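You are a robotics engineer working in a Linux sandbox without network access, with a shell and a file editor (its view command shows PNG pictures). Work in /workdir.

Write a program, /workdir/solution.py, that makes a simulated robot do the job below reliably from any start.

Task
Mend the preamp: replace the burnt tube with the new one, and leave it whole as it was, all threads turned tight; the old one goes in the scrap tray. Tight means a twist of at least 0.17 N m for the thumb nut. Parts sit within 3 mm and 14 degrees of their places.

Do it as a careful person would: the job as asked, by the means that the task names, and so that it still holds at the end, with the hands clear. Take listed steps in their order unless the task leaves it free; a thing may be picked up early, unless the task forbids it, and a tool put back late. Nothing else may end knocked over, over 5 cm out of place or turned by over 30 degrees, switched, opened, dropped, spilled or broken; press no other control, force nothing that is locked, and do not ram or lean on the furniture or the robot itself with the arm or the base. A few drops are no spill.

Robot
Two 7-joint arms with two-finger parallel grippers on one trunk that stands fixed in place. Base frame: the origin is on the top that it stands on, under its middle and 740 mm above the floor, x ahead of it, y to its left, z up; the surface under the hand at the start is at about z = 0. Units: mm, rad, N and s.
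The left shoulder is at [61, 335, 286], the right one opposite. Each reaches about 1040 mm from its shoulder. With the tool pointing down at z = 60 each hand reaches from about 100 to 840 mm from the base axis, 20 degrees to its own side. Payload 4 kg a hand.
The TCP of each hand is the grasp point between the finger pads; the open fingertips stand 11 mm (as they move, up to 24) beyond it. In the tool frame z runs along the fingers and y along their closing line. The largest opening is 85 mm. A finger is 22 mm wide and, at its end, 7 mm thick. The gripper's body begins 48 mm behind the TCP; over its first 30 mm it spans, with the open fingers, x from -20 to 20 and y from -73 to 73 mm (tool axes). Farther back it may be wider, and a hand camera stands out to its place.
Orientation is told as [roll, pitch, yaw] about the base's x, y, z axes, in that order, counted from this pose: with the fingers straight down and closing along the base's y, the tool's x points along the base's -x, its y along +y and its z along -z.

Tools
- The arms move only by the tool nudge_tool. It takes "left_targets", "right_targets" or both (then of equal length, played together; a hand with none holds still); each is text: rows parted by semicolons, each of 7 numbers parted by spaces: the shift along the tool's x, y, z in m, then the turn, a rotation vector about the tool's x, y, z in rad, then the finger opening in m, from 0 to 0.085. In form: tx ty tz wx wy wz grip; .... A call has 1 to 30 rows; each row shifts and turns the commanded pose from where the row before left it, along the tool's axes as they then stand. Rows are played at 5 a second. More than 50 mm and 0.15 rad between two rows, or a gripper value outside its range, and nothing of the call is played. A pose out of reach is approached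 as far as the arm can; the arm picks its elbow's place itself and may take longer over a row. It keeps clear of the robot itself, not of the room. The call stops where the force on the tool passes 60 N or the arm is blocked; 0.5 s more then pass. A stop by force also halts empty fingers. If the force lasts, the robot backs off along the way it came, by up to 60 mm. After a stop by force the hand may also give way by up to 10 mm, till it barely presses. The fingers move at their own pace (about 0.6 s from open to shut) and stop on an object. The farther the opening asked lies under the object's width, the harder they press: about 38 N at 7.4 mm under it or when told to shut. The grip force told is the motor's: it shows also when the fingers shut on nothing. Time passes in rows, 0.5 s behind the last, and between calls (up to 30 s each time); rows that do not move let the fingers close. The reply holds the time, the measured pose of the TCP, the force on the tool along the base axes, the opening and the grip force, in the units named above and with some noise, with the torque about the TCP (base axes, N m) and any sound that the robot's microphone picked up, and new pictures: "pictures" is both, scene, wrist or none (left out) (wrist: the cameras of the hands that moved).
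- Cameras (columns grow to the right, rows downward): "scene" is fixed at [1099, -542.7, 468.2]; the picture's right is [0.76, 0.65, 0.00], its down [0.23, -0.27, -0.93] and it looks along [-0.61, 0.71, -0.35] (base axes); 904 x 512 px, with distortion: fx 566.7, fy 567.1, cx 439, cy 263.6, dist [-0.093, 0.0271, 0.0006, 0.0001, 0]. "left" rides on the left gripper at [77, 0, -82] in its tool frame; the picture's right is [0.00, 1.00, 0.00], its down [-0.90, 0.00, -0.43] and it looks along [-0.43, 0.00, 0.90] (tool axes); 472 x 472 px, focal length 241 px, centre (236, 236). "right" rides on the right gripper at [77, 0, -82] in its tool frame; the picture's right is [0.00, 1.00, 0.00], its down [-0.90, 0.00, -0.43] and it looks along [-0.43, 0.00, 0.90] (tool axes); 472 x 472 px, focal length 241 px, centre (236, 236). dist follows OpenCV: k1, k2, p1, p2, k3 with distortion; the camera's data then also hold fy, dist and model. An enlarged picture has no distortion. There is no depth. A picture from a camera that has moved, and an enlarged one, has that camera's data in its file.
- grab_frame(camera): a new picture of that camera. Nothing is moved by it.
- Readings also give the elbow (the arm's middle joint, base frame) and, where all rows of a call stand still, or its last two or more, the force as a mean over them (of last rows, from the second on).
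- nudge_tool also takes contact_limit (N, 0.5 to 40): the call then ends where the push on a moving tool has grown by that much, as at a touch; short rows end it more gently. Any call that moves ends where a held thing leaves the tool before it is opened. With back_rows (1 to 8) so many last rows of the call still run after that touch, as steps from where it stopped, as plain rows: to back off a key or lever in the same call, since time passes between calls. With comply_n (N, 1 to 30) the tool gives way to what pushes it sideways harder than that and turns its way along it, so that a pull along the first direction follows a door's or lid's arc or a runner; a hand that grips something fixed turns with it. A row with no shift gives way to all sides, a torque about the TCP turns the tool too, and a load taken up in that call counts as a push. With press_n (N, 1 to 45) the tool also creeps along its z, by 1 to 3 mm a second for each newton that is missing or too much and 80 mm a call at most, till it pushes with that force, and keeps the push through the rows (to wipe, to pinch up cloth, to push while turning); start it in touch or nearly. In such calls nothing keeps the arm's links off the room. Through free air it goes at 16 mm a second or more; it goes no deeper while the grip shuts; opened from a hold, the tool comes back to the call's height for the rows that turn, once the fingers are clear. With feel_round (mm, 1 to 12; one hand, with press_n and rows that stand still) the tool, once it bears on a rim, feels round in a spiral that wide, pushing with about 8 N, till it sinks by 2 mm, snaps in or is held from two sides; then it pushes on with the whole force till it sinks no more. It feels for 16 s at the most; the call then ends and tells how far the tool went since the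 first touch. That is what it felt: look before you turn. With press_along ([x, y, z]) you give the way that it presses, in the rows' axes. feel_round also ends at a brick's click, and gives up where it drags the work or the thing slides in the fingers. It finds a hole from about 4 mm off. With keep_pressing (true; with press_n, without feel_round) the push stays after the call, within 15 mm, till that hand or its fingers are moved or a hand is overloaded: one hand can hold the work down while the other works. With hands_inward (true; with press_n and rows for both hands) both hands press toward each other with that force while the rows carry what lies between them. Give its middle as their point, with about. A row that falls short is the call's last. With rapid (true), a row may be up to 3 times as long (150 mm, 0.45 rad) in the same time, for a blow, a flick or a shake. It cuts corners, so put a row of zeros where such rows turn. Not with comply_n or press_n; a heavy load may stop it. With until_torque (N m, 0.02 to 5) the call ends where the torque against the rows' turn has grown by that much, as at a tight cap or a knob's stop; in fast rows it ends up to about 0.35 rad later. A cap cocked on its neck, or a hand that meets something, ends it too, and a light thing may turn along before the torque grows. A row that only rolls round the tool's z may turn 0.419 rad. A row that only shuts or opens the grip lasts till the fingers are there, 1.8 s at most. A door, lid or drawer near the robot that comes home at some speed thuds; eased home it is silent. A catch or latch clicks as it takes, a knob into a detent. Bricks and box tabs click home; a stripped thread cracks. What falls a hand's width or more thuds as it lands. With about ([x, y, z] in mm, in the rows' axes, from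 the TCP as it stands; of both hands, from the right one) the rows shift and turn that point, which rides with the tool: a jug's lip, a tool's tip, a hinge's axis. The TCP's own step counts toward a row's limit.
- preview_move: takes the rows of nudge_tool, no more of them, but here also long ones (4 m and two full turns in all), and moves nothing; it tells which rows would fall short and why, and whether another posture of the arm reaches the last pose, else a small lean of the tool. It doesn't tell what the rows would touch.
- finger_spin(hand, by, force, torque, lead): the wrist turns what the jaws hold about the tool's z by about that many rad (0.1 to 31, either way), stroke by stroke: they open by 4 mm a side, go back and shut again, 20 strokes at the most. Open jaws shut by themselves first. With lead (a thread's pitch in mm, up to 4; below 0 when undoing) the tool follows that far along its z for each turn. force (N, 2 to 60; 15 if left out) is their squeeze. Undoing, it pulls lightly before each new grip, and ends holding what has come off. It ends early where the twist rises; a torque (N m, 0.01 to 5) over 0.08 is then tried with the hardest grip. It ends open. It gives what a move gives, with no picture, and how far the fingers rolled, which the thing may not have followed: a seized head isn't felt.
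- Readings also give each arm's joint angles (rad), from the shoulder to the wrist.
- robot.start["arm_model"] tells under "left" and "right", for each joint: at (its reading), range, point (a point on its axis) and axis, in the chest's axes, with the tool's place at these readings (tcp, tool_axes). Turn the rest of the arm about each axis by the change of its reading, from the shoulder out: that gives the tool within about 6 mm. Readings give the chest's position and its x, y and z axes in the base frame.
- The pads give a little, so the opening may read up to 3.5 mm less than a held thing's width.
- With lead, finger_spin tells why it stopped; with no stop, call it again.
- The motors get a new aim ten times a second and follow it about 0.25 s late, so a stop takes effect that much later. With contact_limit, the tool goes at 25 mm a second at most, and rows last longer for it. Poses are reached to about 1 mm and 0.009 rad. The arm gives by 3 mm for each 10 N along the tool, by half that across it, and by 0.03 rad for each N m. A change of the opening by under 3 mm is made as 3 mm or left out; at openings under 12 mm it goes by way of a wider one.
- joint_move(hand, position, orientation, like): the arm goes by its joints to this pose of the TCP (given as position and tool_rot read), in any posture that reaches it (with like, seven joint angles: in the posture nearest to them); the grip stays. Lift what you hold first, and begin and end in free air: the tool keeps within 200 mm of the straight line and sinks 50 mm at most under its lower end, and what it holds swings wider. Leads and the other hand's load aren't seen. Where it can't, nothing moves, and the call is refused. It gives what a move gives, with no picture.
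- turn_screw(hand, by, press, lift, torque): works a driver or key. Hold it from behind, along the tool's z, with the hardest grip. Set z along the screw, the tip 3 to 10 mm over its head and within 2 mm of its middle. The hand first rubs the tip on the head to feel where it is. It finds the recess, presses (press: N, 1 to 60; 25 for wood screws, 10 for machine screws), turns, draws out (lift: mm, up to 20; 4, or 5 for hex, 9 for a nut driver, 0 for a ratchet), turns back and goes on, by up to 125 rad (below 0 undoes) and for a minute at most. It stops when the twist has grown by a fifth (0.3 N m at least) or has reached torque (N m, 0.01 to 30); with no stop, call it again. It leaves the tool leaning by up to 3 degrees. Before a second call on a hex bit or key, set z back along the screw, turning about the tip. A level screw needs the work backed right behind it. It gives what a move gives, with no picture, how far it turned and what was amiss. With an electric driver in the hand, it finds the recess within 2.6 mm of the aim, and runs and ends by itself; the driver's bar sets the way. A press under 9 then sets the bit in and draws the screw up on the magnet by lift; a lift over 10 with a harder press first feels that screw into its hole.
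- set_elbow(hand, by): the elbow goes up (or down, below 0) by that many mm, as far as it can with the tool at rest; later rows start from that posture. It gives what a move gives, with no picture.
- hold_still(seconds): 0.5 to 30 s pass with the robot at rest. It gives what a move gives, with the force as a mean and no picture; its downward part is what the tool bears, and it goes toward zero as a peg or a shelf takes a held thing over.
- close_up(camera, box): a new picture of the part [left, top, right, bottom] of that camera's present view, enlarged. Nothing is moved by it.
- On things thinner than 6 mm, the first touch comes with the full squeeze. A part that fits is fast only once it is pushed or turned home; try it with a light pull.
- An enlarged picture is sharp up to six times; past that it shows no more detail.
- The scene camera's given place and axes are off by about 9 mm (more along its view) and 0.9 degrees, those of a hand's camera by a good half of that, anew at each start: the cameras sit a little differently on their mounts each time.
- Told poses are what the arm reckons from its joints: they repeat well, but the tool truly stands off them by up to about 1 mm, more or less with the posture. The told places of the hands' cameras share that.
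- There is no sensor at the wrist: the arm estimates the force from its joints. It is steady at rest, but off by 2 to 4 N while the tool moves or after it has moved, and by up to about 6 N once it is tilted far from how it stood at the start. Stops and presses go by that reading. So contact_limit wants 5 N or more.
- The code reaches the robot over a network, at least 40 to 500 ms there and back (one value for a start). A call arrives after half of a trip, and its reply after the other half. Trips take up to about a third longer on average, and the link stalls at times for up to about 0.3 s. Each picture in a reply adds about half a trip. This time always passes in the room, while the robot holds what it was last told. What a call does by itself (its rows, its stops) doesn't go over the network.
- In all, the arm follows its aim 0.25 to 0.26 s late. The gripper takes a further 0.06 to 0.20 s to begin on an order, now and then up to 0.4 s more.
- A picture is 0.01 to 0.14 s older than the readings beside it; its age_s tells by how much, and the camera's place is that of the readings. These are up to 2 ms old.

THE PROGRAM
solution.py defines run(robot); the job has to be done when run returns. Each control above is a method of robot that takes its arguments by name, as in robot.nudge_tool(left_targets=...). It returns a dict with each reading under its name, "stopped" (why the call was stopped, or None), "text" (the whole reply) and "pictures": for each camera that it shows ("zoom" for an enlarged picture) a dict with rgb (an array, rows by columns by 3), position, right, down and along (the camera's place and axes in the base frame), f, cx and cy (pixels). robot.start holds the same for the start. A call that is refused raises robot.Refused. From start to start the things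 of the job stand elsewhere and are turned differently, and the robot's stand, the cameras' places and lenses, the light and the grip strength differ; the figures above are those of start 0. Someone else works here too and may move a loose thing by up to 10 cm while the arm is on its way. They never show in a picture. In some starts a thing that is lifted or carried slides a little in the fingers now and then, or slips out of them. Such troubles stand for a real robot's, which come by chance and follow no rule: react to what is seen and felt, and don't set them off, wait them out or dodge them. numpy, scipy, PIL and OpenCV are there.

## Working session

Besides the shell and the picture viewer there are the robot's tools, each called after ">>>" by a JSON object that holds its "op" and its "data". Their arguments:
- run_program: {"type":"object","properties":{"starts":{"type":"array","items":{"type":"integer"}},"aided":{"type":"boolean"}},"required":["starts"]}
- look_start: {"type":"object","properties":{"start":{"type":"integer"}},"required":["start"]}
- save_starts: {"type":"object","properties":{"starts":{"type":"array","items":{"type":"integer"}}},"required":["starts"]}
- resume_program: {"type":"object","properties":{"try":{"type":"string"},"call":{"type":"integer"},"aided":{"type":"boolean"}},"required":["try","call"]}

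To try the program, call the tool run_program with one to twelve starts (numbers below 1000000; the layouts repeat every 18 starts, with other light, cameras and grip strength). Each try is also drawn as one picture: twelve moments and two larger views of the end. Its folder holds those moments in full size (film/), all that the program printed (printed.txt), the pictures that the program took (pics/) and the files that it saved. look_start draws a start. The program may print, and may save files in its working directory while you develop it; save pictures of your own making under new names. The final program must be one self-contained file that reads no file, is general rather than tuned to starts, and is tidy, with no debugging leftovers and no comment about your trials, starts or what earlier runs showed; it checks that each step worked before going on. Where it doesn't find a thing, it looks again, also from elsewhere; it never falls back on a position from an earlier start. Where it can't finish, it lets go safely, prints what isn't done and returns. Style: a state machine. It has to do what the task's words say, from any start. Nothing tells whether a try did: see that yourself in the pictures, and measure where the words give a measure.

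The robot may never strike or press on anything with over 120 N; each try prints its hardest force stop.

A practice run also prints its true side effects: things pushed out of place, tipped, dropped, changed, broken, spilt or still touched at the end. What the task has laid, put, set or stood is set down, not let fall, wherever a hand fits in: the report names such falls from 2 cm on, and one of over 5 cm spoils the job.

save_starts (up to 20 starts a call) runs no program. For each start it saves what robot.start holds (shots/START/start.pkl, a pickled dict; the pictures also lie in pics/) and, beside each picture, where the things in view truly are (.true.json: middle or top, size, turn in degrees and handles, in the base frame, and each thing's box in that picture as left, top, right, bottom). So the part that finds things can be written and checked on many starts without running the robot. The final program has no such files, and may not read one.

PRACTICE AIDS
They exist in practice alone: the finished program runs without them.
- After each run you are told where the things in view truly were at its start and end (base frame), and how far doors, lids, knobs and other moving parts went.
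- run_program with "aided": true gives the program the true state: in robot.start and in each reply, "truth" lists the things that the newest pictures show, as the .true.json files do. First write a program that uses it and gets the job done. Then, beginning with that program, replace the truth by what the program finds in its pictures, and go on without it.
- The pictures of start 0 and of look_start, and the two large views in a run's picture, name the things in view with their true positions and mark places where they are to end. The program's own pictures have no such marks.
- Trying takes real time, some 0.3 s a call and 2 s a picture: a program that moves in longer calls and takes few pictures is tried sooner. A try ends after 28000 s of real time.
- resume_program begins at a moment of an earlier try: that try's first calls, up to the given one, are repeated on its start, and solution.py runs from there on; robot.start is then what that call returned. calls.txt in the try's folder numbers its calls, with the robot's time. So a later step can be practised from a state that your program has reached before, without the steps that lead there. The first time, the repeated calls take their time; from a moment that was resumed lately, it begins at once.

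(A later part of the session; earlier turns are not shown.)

>>> {"op": "run_program", "data": {"starts": [226,227,228,229,230,231,232,233,234,235,236,237]}}

```text
start 226: the program ran to its end; ended at 1021 s after 304 calls; force stops 0; side effects: none; picture: runs/094_start226/film.png
truly, at the start (base frame, mm): tube cage middle [456.0, 46.0, 106.0], turned 135.0 degrees; tube middle [474.0, 28.0, 96.0], turned 135.0 degrees; tube middle [683.0, -129.0, 19.0], turned 12.0 degrees; thumb nut middle [523.0, -21.0, 73.0], turned 135.0 degrees; thumb nut middle [390.0, 112.0, 73.0], turned 135.0 degrees; burnt tube middle [438.0, 64.0, 96.0], turned 135.0 degrees; scrap tray top [308.0, 202.0, 13.0], turned 135.0 degrees; preamp leaflet middle [234.0, -162.0, 133.0], turned 135.0 degrees; tube preamp middle [436.0, 26.0, 61.0], turned 135.0 degrees; scrap tray middle [308.0, 202.0, 20.0], turned 135.0 degrees; brown work board middle [453.0, 57.0, 13.0], turned 135.0 degrees
truly, at the end (base frame, mm): tube cage middle [456.0, 46.0, 106.0], turned 135.0 degrees; tube middle [473.0, 29.0, 96.0], turned 135.0 degrees; tube middle [438.0, 64.0, 96.0], turned 136.0 degrees; thumb nut middle [522.0, -20.0, 73.0], turned -173.0 degrees; thumb nut middle [389.0, 113.0, 73.0], turned -167.0 degrees; burnt tube middle [307.0, 204.0, 28.0], turned -43.0 degrees; scrap tray top [307.0, 201.0, 13.0], turned 135.0 degrees
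The preamp is mended.

start 227: the program ran to its end; ended at 1093 s after 308 calls; force stops 0; side effects: none; picture: runs/094_start227/film.png
truly, at the start (base frame, mm): tube cage middle [456.0, 46.0, 106.0], turned 135.0 degrees; tube middle [474.0, 28.0, 96.0], turned 135.0 degrees; tube middle [643.0, -178.0, 15.0], turned -122.0 degrees; thumb nut middle [523.0, -21.0, 73.0], turned 135.0 degrees; thumb nut middle [390.0, 112.0, 73.0], turned 135.0 degrees; burnt tube middle [438.0, 64.0, 96.0], turned 135.0 degrees; scrap tray top [308.0, 202.0, 13.0], turned 135.0 degrees; preamp leaflet middle [234.0, -162.0, 133.0], turned 135.0 degrees; scrap tray middle [308.0, 202.0, 20.0], turned 135.0 degrees; tube preamp middle [436.0, 26.0, 61.0], turned 135.0 degrees; brown work board middle [453.0, 57.0, 13.0], turned 135.0 degrees
truly, at the end (base frame, mm): tube cage middle [456.0, 45.0, 106.0], turned 135.0 degrees; tube middle [473.0, 28.0, 96.0], turned 135.0 degrees; tube middle [438.0, 64.0, 96.0], turned 136.0 degrees; thumb nut middle [522.0, -21.0, 73.0], turned -110.0 degrees; thumb nut middle [389.0, 113.0, 73.0], turned -82.0 degrees; burnt tube middle [307.0, 204.0, 28.0], turned -43.0 degrees
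The preamp is mended.

start 228: the program ran to its end; ended at 972 s after 304 calls; force stops 0; side effects: none; picture: runs/094_start228/film.png
truly, at the start (base frame, mm): tube cage middle [505.0, 60.0, 106.0], turned 90.0 degrees; tube middle [505.0, 35.0, 96.0], turned 90.0 degrees; tube middle [454.0, -102.0, 24.0], turned -58.0 degrees; thumb nut middle [505.0, -34.0, 73.0], turned 90.0 degrees; thumb nut middle [505.0, 154.0, 73.0], turned 90.0 degrees; burnt tube middle [505.0, 85.0, 96.0], turned 90.0 degrees; scrap tray top [510.0, 275.0, 13.0], turned 90.0 degrees; scrap tray middle [510.0, 275.0, 20.0], turned 90.0 degrees; preamp leaflet middle [200.0, 69.0, 133.0], turned 90.0 degrees; tube preamp middle [477.0, 60.0, 61.0], turned 90.0 degrees; brown work board middle [510.0, 70.0, 13.0], turned 90.0 degrees
truly, at the end (base frame, mm): tube cage middle [505.0, 61.0, 106.0], turned 90.0 degrees; tube middle [505.0, 35.0, 96.0], turned 90.0 degrees; tube middle [505.0, 85.0, 96.0], turned 90.0 degrees; thumb nut middle [505.0, -34.0, 73.0], turned 3.0 degrees; thumb nut middle [506.0, 154.0, 73.0], turned 17.0 degrees; burnt tube middle [509.0, 275.0, 28.0], turned -89.0 degrees; scrap tray top [510.0, 275.0, 13.0], turned 90.0 degrees; scrap tray middle [510.0, 275.0, 20.0], turned 90.0 degrees; teal band shirt middle [301.0, 631.0, 35.0], its own corners (two of the hem, then the upper outer ends) [[241.0, 607.0, 1.0], [292.0, 654.0, 1.0], [407.0, 620.0, 1.0], [326.0, 592.0, 1.0]], the middle of its top edge [317.0, 610.0, 77.0], 17% lying open
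The preamp is mended.

start 229: the program ran to its end; ended at 1041 s after 313 calls; force stops 0; side effects: none; picture: runs/094_start229/film.png
truly, at the start (base frame, mm): tube cage middle [505.0, 60.0, 106.0], turned 90.0 degrees; tube middle [505.0, 35.0, 96.0], turned 90.0 degrees; tube middle [414.0, -157.0, 24.0], turned -33.0 degrees; thumb nut middle [505.0, -34.0, 73.0], turned 90.0 degrees; thumb nut middle [505.0, 154.0, 73.0], turned 90.0 degrees; burnt tube middle [505.0, 85.0, 96.0], turned 90.0 degrees; scrap tray top [510.0, 275.0, 13.0], turned 90.0 degrees; preamp leaflet middle [200.0, 69.0, 133.0], turned 90.0 degrees; tube preamp middle [477.0, 60.0, 61.0], turned 90.0 degrees; scrap tray middle [510.0, 275.0, 20.0], turned 90.0 degrees; brown work board middle [510.0, 70.0, 13.0], turned 90.0 degrees
truly, at the end (base frame, mm): tube cage middle [505.0, 60.0, 106.0], turned 90.0 degrees; tube middle [505.0, 35.0, 96.0], turned 90.0 degrees; tube middle [505.0, 85.0, 96.0], turned 89.0 degrees; thumb nut middle [505.0, -34.0, 73.0], turned -139.0 degrees; thumb nut middle [505.0, 154.0, 73.0], turned 21.0 degrees; burnt tube middle [505.0, 273.0, 28.0], turned -85.0 degrees; scrap tray top [510.0, 275.0, 13.0], turned 90.0 degrees; scrap tray middle [510.0, 275.0, 20.0], turned 90.0 degrees; teal band shirt middle [301.0, 631.0, 35.0], its own corners (two of the hem, then the upper outer ends) [[241.0, 607.0, 1.0], [292.0, 654.0, 1.0], [407.0, 620.0, 1.0], [326.0, 592.0, 1.0]], the middle of its top edge [317.0, 610.0, 77.0], 17% lying open
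The preamp is mended.

start 230: the program ran to its end; ended at 1016 s after 336 calls; force stops 0; side effects: none; picture: runs/094_start230/film.png
truly, at the start (base frame, mm): tube cage middle [555.0, 10.0, 106.0], turned 90.0 degrees; tube middle [555.0, -15.0, 96.0], turned 90.0 degrees; tube middle [504.0, -214.0, 24.0], turned 151.0 degrees; thumb nut middle [555.0, -84.0, 73.0], turned 90.0 degrees; thumb nut middle [555.0, 104.0, 73.0], turned 90.0 degrees; burnt tube middle [555.0, 35.0, 96.0], turned 90.0 degrees; scrap tray top [560.0, 225.0, 13.0], turned 90.0 degrees; preamp leaflet middle [250.0, 20.0, 133.0], turned 90.0 degrees; tube preamp middle [527.0, 10.0, 61.0], turned 90.0 degrees
truly, at the end (base frame, mm): tube cage middle [555.0, 11.0, 106.0], turned 90.0 degrees; tube middle [555.0, -15.0, 96.0], turned 90.0 degrees; tube middle [555.0, 35.0, 96.0], turned 91.0 degrees; thumb nut middle [555.0, -84.0, 73.0], turned -2.0 degrees; thumb nut middle [555.0, 104.0, 73.0], turned 18.0 degrees; burnt tube middle [561.0, 219.0, 28.0], turned -93.0 degrees; scrap tray top [560.0, 225.0, 13.0], turned 90.0 degrees; teal band shirt middle [351.0, 581.0, 35.0], its own corners (two of the hem, then the upper outer ends) [[291.0, 557.0, 1.0], [342.0, 604.0, 1.0], [457.0, 570.0, 1.0], [376.0, 542.0, 1.0]], the middle of its top edge [367.0, 560.0, 77.0], 17% lying open; scrap tray middle [560.0, 225.0, 20.0], turned 90.0 degrees
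The preamp is mended.

start 231: the program ran to its end; ended at 1056 s after 323 calls; force stops 0; side effects: none; picture: runs/094_start231/film.png
truly, at the start (base frame, mm): tube cage middle [505.0, 10.0, 106.0], turned 90.0 degrees; tube middle [505.0, -15.0, 96.0], turned 90.0 degrees; tube middle [554.0, -276.0, 19.0], turned -85.0 degrees; thumb nut middle [505.0, -84.0, 73.0], turned 90.0 degrees; thumb nut middle [505.0, 104.0, 73.0], turned 90.0 degrees; burnt tube middle [505.0, 35.0, 96.0], turned 90.0 degrees; scrap tray top [510.0, 225.0, 13.0], turned 90.0 degrees; preamp leaflet middle [200.0, 20.0, 133.0], turned 90.0 degrees; tube preamp middle [477.0, 10.0, 61.0], turned 90.0 degrees; scrap tray middle [510.0, 225.0, 20.0], turned 90.0 degrees; brown work board middle [510.0, 20.0, 13.0], turned 90.0 degrees
truly, at the end (base frame, mm): tube cage middle [506.0, 10.0, 106.0], turned 90.0 degrees; tube middle [506.0, -15.0, 96.0], turned 90.0 degrees; tube middle [506.0, 35.0, 96.0], turned 89.0 degrees; thumb nut middle [506.0, -84.0, 73.0], turned 0.0 degrees; thumb nut middle [506.0, 104.0, 73.0], turned -133.0 degrees; burnt tube middle [508.0, 229.0, 28.0], turned -82.0 degrees; scrap tray top [510.0, 225.0, 13.0], turned 90.0 degrees; teal band shirt middle [301.0, 581.0, 35.0], its own corners (two of the hem, then the upper outer ends) [[241.0, 557.0, 1.0], [292.0, 604.0, 1.0], [407.0, 570.0, 1.0], [326.0, 542.0, 1.0]], the middle of its top edge [317.0, 560.0, 77.0], 17% lying open; scrap tray middle [510.0, 225.0, 20.0], turned 90.0 degrees
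The preamp is mended.

start 232: the program ran to its end; ended at 978 s after 297 calls; force stops 0; side effects: none; picture: runs/094_start232/film.png
truly, at the start (base frame, mm): tube cage middle [555.0, 10.0, 106.0], turned 90.0 degrees; tube middle [555.0, -15.0, 96.0], turned 90.0 degrees; tube middle [472.0, -225.0, 24.0], turned 49.0 degrees; thumb nut middle [555.0, -84.0, 73.0], turned 90.0 degrees; thumb nut middle [555.0, 104.0, 73.0], turned 90.0 degrees; burnt tube middle [555.0, 35.0, 96.0], turned 90.0 degrees; scrap tray top [552.0, 202.0, 13.0], turned -87.0 degrees; preamp leaflet middle [250.0, 20.0, 133.0], turned 90.0 degrees; tube preamp middle [527.0, 10.0, 61.0], turned 90.0 degrees; scrap tray middle [552.0, 202.0, 20.0], turned -87.0 degrees; brown work board middle [560.0, 20.0, 13.0], turned 90.0 degrees
truly, at the end (base frame, mm): tube cage middle [556.0, 10.0, 106.0], turned 90.0 degrees; tube middle [555.0, -15.0, 96.0], turned 90.0 degrees; tube middle [555.0, 35.0, 96.0], turned 89.0 degrees; thumb nut middle [555.0, -84.0, 73.0], turned -7.0 degrees; thumb nut middle [555.0, 104.0, 73.0], turned -47.0 degrees; burnt tube middle [550.0, 202.0, 28.0], turned -75.0 degrees; scrap tray top [552.0, 202.0, 13.0], turned -87.0 degrees; teal band shirt middle [351.0, 581.0, 35.0], its own corners (two of the hem, then the upper outer ends) [[291.0, 557.0, 1.0], [342.0, 604.0, 1.0], [457.0, 570.0, 1.0], [376.0, 542.0, 1.0]], the middle of its top edge [367.0, 560.0, 77.0], 17% lying open; scrap tray middle [552.0, 202.0, 20.0], turned -87.0 degrees
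The preamp is mended.

start 233: the program ran to its end; ended at 1003 s after 324 calls; force stops 0; side effects: none; picture: runs/094_start233/film.png
truly, at the start (base frame, mm): tube cage middle [456.0, 46.0, 106.0], turned 135.0 degrees; tube middle [474.0, 28.0, 96.0], turned 135.0 degrees; tube middle [686.0, -161.0, 15.0], turned -46.0 degrees; thumb nut middle [523.0, -21.0, 73.0], turned 135.0 degrees; thumb nut middle [390.0, 112.0, 73.0], turned 135.0 degrees; burnt tube middle [438.0, 64.0, 96.0], turned 135.0 degrees; scrap tray top [308.0, 202.0, 13.0], turned 135.0 degrees; preamp leaflet middle [234.0, -162.0, 133.0], turned 135.0 degrees; tube preamp middle [436.0, 26.0, 61.0], turned 135.0 degrees; scrap tray middle [308.0, 202.0, 20.0], turned 135.0 degrees; brown work board middle [453.0, 57.0, 13.0], turned 135.0 degrees
truly, at the end (base frame, mm): tube cage middle [457.0, 47.0, 106.0], turned 135.0 degrees; tube middle [474.0, 29.0, 96.0], turned 135.0 degrees; tube middle [439.0, 65.0, 96.0], turned 136.0 degrees; thumb nut middle [522.0, -20.0, 73.0], turned 32.0 degrees; thumb nut middle [390.0, 114.0, 73.0], turned 57.0 degrees; burnt tube middle [308.0, 204.0, 28.0], turned -42.0 degrees
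set_down: the new tube has slid in the fingers
The preamp is mended.

start 234: the program ran to its end; ended at 1059 s after 324 calls; force stops 0; side effects: none; picture: runs/094_start234/film.png
truly, at the start (base frame, mm): tube cage middle [555.0, 10.0, 106.0], turned 90.0 degrees; tube middle [555.0, -15.0, 96.0], turned 90.0 degrees; tube middle [584.0, -240.0, 24.0], turned -90.0 degrees; thumb nut middle [555.0, -84.0, 73.0], turned 90.0 degrees; thumb nut middle [555.0, 104.0, 73.0], turned 90.0 degrees; burnt tube middle [555.0, 35.0, 96.0], turned 90.0 degrees; scrap tray top [560.0, 225.0, 13.0], turned 90.0 degrees; preamp leaflet middle [250.0, 20.0, 133.0], turned 90.0 degrees; tube preamp middle [527.0, 10.0, 61.0], turned 90.0 degrees; scrap tray middle [560.0, 225.0, 20.0], turned 90.0 degrees; brown work board middle [560.0, 20.0, 13.0], turned 90.0 degrees
truly, at the end (base frame, mm): tube cage middle [556.0, 10.0, 106.0], turned 90.0 degrees; tube middle [556.0, -15.0, 96.0], turned 90.0 degrees; tube middle [556.0, 35.0, 96.0], turned 89.0 degrees; thumb nut middle [555.0, -84.0, 73.0], turned -69.0 degrees; thumb nut middle [556.0, 104.0, 73.0], turned 20.0 degrees; burnt tube middle [559.0, 227.0, 28.0], turned -92.0 degrees; scrap tray top [560.0, 225.0, 13.0], turned 90.0 degrees; teal band shirt middle [351.0, 581.0, 35.0], its own corners (two of the hem, then the upper outer ends) [[291.0, 557.0, 1.0], [341.0, 604.0, 1.0], [457.0, 571.0, 1.0], [375.0, 542.0, 1.0]], the middle of its top edge [367.0, 560.0, 77.0], 17% lying open; scrap tray middle [560.0, 225.0, 20.0], turned 90.0 degrees
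set_down: the new tube has slid in the fingers
The preamp is mended.

start 235: the program ran to its end; ended at 1096 s after 320 calls; force stops 0; side effects: none; picture: runs/094_start235/film.png
truly, at the start (base frame, mm): tube cage middle [555.0, 60.0, 106.0], turned 90.0 degrees; tube middle [555.0, 35.0, 96.0], turned 90.0 degrees; tube middle [599.0, -233.0, 19.0], turned -156.0 degrees; thumb nut middle [555.0, -34.0, 73.0], turned 90.0 degrees; thumb nut middle [555.0, 154.0, 73.0], turned 90.0 degrees; burnt tube middle [555.0, 85.0, 96.0], turned 90.0 degrees; scrap tray top [560.0, 275.0, 13.0], turned 90.0 degrees; preamp leaflet middle [250.0, 70.0, 133.0], turned 90.0 degrees; tube preamp middle [527.0, 60.0, 61.0], turned 90.0 degrees; brown work board middle [560.0, 70.0, 13.0], turned 90.0 degrees
truly, at the end (base frame, mm): tube cage middle [555.0, 61.0, 106.0], turned 90.0 degrees; tube middle [555.0, 35.0, 96.0], turned 90.0 degrees; tube middle [555.0, 85.0, 96.0], turned 90.0 degrees; thumb nut middle [554.0, -34.0, 73.0], turned -1.0 degrees; thumb nut middle [555.0, 154.0, 73.0], turned -118.0 degrees; burnt tube middle [562.0, 277.0, 28.0], turned -92.0 degrees; scrap tray top [560.0, 275.0, 13.0], turned 90.0 degrees; teal band shirt middle [351.0, 631.0, 35.0], its own corners (two of the hem, then the upper outer ends) [[291.0, 607.0, 1.0], [342.0, 654.0, 1.0], [457.0, 620.0, 1.0], [376.0, 592.0, 1.0]], the middle of its top edge [367.0, 610.0, 77.0], 17% lying open; scrap tray middle [560.0, 275.0, 20.0], turned 90.0 degrees
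take_cage: the cage has left the fingers
The preamp is mended.

start 236: the program ran to its end; ended at 1150 s after 349 calls; force stops 0; side effects: none; picture: runs/094_start236/film.png
truly, at the start (base frame, mm): tube cage middle [555.0, 10.0, 106.0], turned 90.0 degrees; tube middle [555.0, -15.0, 96.0], turned 90.0 degrees; tube middle [522.0, -169.0, 24.0], turned -12.0 degrees; thumb nut middle [555.0, -84.0, 73.0], turned 90.0 degrees; thumb nut middle [555.0, 104.0, 73.0], turned 90.0 degrees; burnt tube middle [555.0, 35.0, 96.0], turned 90.0 degrees; scrap tray top [560.0, 225.0, 13.0], turned 90.0 degrees; preamp leaflet middle [250.0, 20.0, 133.0], turned 90.0 degrees; tube preamp middle [527.0, 10.0, 61.0], turned 90.0 degrees; scrap tray middle [560.0, 225.0, 20.0], turned 90.0 degrees
truly, at the end (base frame, mm): tube cage middle [556.0, 11.0, 106.0], turned 90.0 degrees; tube middle [555.0, -15.0, 96.0], turned 90.0 degrees; tube middle [555.0, 35.0, 96.0], turned 92.0 degrees; thumb nut middle [555.0, -84.0, 73.0], turned 89.0 degrees; thumb nut middle [556.0, 104.0, 73.0], turned 23.0 degrees; burnt tube middle [555.0, 225.0, 28.0], turned -93.0 degrees; scrap tray top [560.0, 225.0, 13.0], turned 90.0 degrees; teal band shirt middle [351.0, 581.0, 35.0], its own corners (two of the hem, then the upper outer ends) [[291.0, 557.0, 1.0], [341.0, 604.0, 1.0], [457.0, 571.0, 1.0], [375.0, 542.0, 1.0]], the middle of its top edge [367.0, 560.0, 77.0], 17% lying open; scrap tray middle [560.0, 225.0, 20.0], turned 90.0 degrees
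take_cage: the cage is no longer where it was seen
fit_cage: the cage has left the fingers
The preamp is mended.

start 237: the program ran to its end; ended at 1042 s after 335 calls; force stops 0; side effects: none; picture: runs/094_start237/film.png
truly, at the start (base frame, mm): tube cage middle [555.0, 10.0, 106.0], turned 90.0 degrees; tube middle [555.0, -15.0, 96.0], turned 90.0 degrees; tube middle [463.0, -213.0, 24.0], turned -141.0 degrees; thumb nut middle [555.0, -84.0, 73.0], turned 90.0 degrees; thumb nut middle [555.0, 104.0, 73.0], turned 90.0 degrees; burnt tube middle [555.0, 35.0, 96.0], turned 90.0 degrees; scrap tray top [560.0, 225.0, 13.0], turned 90.0 degrees; preamp leaflet middle [250.0, 20.0, 133.0], turned 90.0 degrees; tube preamp middle [527.0, 10.0, 61.0], turned 90.0 degrees
truly, at the end (base frame, mm): tube cage middle [556.0, 10.0, 106.0], turned 91.0 degrees; tube middle [556.0, -15.0, 96.0], turned 90.0 degrees; tube middle [555.0, 35.0, 96.0], turned 89.0 degrees; thumb nut middle [556.0, -84.0, 73.0], turned 84.0 degrees; thumb nut middle [555.0, 104.0, 73.0], turned 20.0 degrees; burnt tube middle [564.0, 226.0, 28.0], turned -92.0 degrees; scrap tray top [560.0, 225.0, 13.0], turned 90.0 degrees; teal band shirt middle [351.0, 581.0, 35.0], its own corners (two of the hem, then the upper outer ends) [[291.0, 557.0, 1.0], [341.0, 604.0, 1.0], [457.0, 571.0, 1.0], [375.0, 542.0, 1.0]], the middle of its top edge [367.0, 560.0, 77.0], 17% lying open; scrap tray middle [560.0, 225.0, 20.0], turned 90.0 degrees
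The preamp is mended.
```

```bash
cd /workdir && cmp solution.py runs/094_start237/solution.py && cmp solution.py runs/093_start214/solution.py && echo same; grep -n "#" solution.py; for d in runs/093_* runs/094_*; do n=$(grep -vc "The preamp is mended" $d/printed.txt); [ $n -gt 0 ] && echo "$d: $(tr '\n' '|' < $d/printed.txt)"; done
python3 - <<'E'
from PIL import Image, ImageDraw
import glob
tiles=[]
for d in sorted(glob.glob('/workdir/runs/094_*')):
    f=sorted(glob.glob(d+'/film/*'))
    im=Image.open(d+'/film.png').convert('RGB').crop((120,690,480,950))
    ImageDraw.Draw(im).text((4,4),d[-3:],fill=(255,255,0))
    tiles.append(im)
W=Image.new('RGB',(360*4,260*3))
for i,t in enumerate(tiles): W.paste(t,(360*(i%4),260*(i//4)))
W.save('/tmp/ends.png')
E
```

```text
same
160:# ---------------------------------------------------------------- pictures and edge fitting
167:# Middle and spread of each paint in log brightness, warmth and redness.
436:# ---------------------------------------------------------------- the things of the job
655:    # Circles round the axis: radius, height, contrast toward the dome, and the steepness of sight that shows them.
781:# ---------------------------------------------------------------- the arms
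842:    # Reach
896:    # Rows
952:    # Moves
1014:    # Pictures
1031:# ---------------------------------------------------------------- looking, planning and carrying
1047:    # Obstacles
1072:    # Moving about
1129:    # Looking
1275:    # Carrying
1331:# ---------------------------------------------------------------- the job
1419:    # Getting to know the bench
1494:    # Getting rid of a load
1517:    # Things that lie about
1599:            self.lower(arm, places, 42, 20.0, 1.5, 20.0)  # The firm touch levels a tube that hangs askew.
1612:            arm.hold = Frame(arm.hold.p, taken.R)  # So slight a lean rights itself on the holder.
1643:    # Thumb nuts
1804:    # The cage
1865:        arm.regrasp = grasp.R[2, 2] > -0.99  # From a leaning hand the cage hides the preamp.
1904:    # The tubes
runs/093_start220: fit_cage: the cage has left the fingers|The preamp is mended.|
runs/093_start223: set_down: the new tube has slid in the fingers|The preamp is mended.|
runs/094_start233: set_down: the new tube has slid in the fingers|The preamp is mended.|
runs/094_start234: set_down: the new tube has slid in the fingers|The preamp is mended.|
runs/094_start235: take_cage: the cage has left the fingers|The preamp is mended.|
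runs/094_start236: take_cage: the cage is no longer where it was seen|fit_cage: the cage has left the fingers|The preamp is mended.|
```

View /tmp/ends.png

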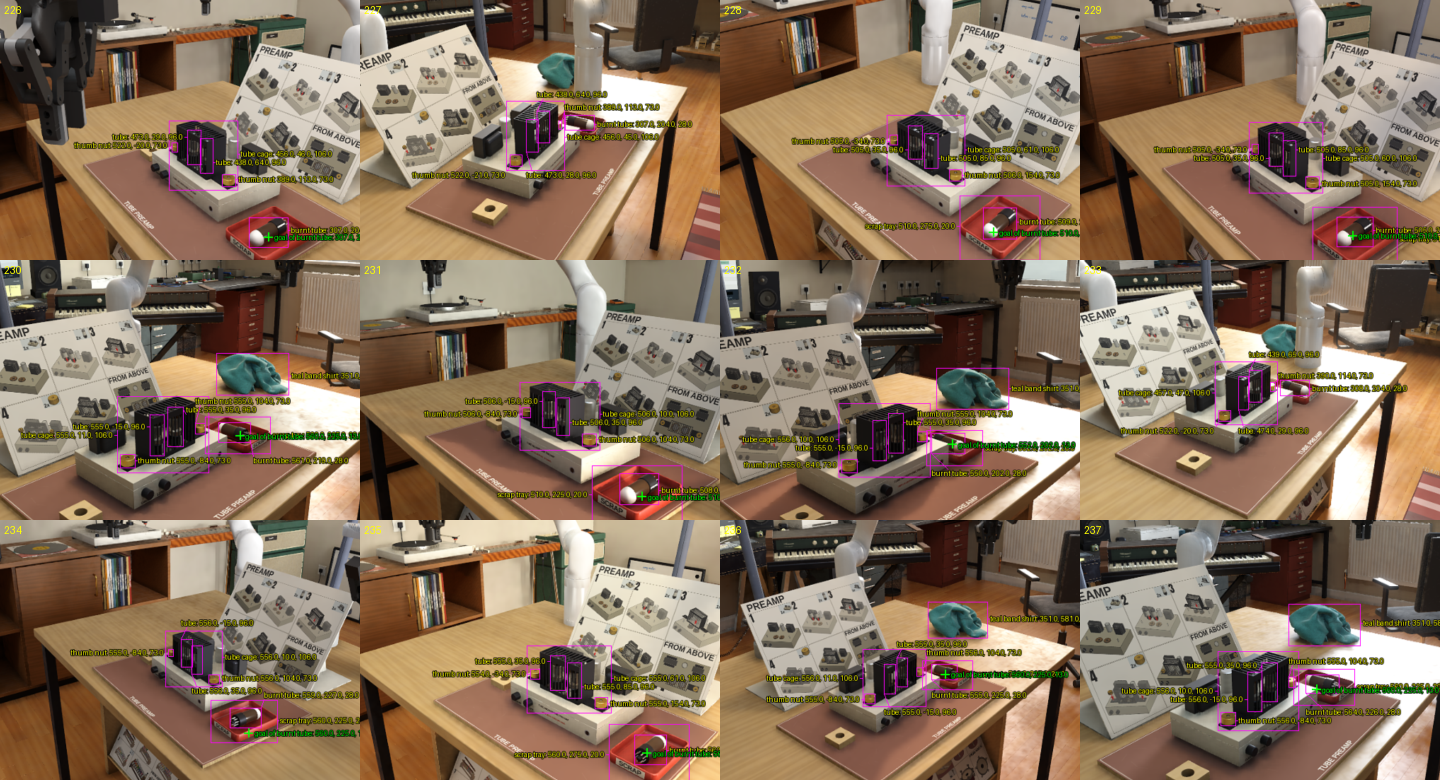

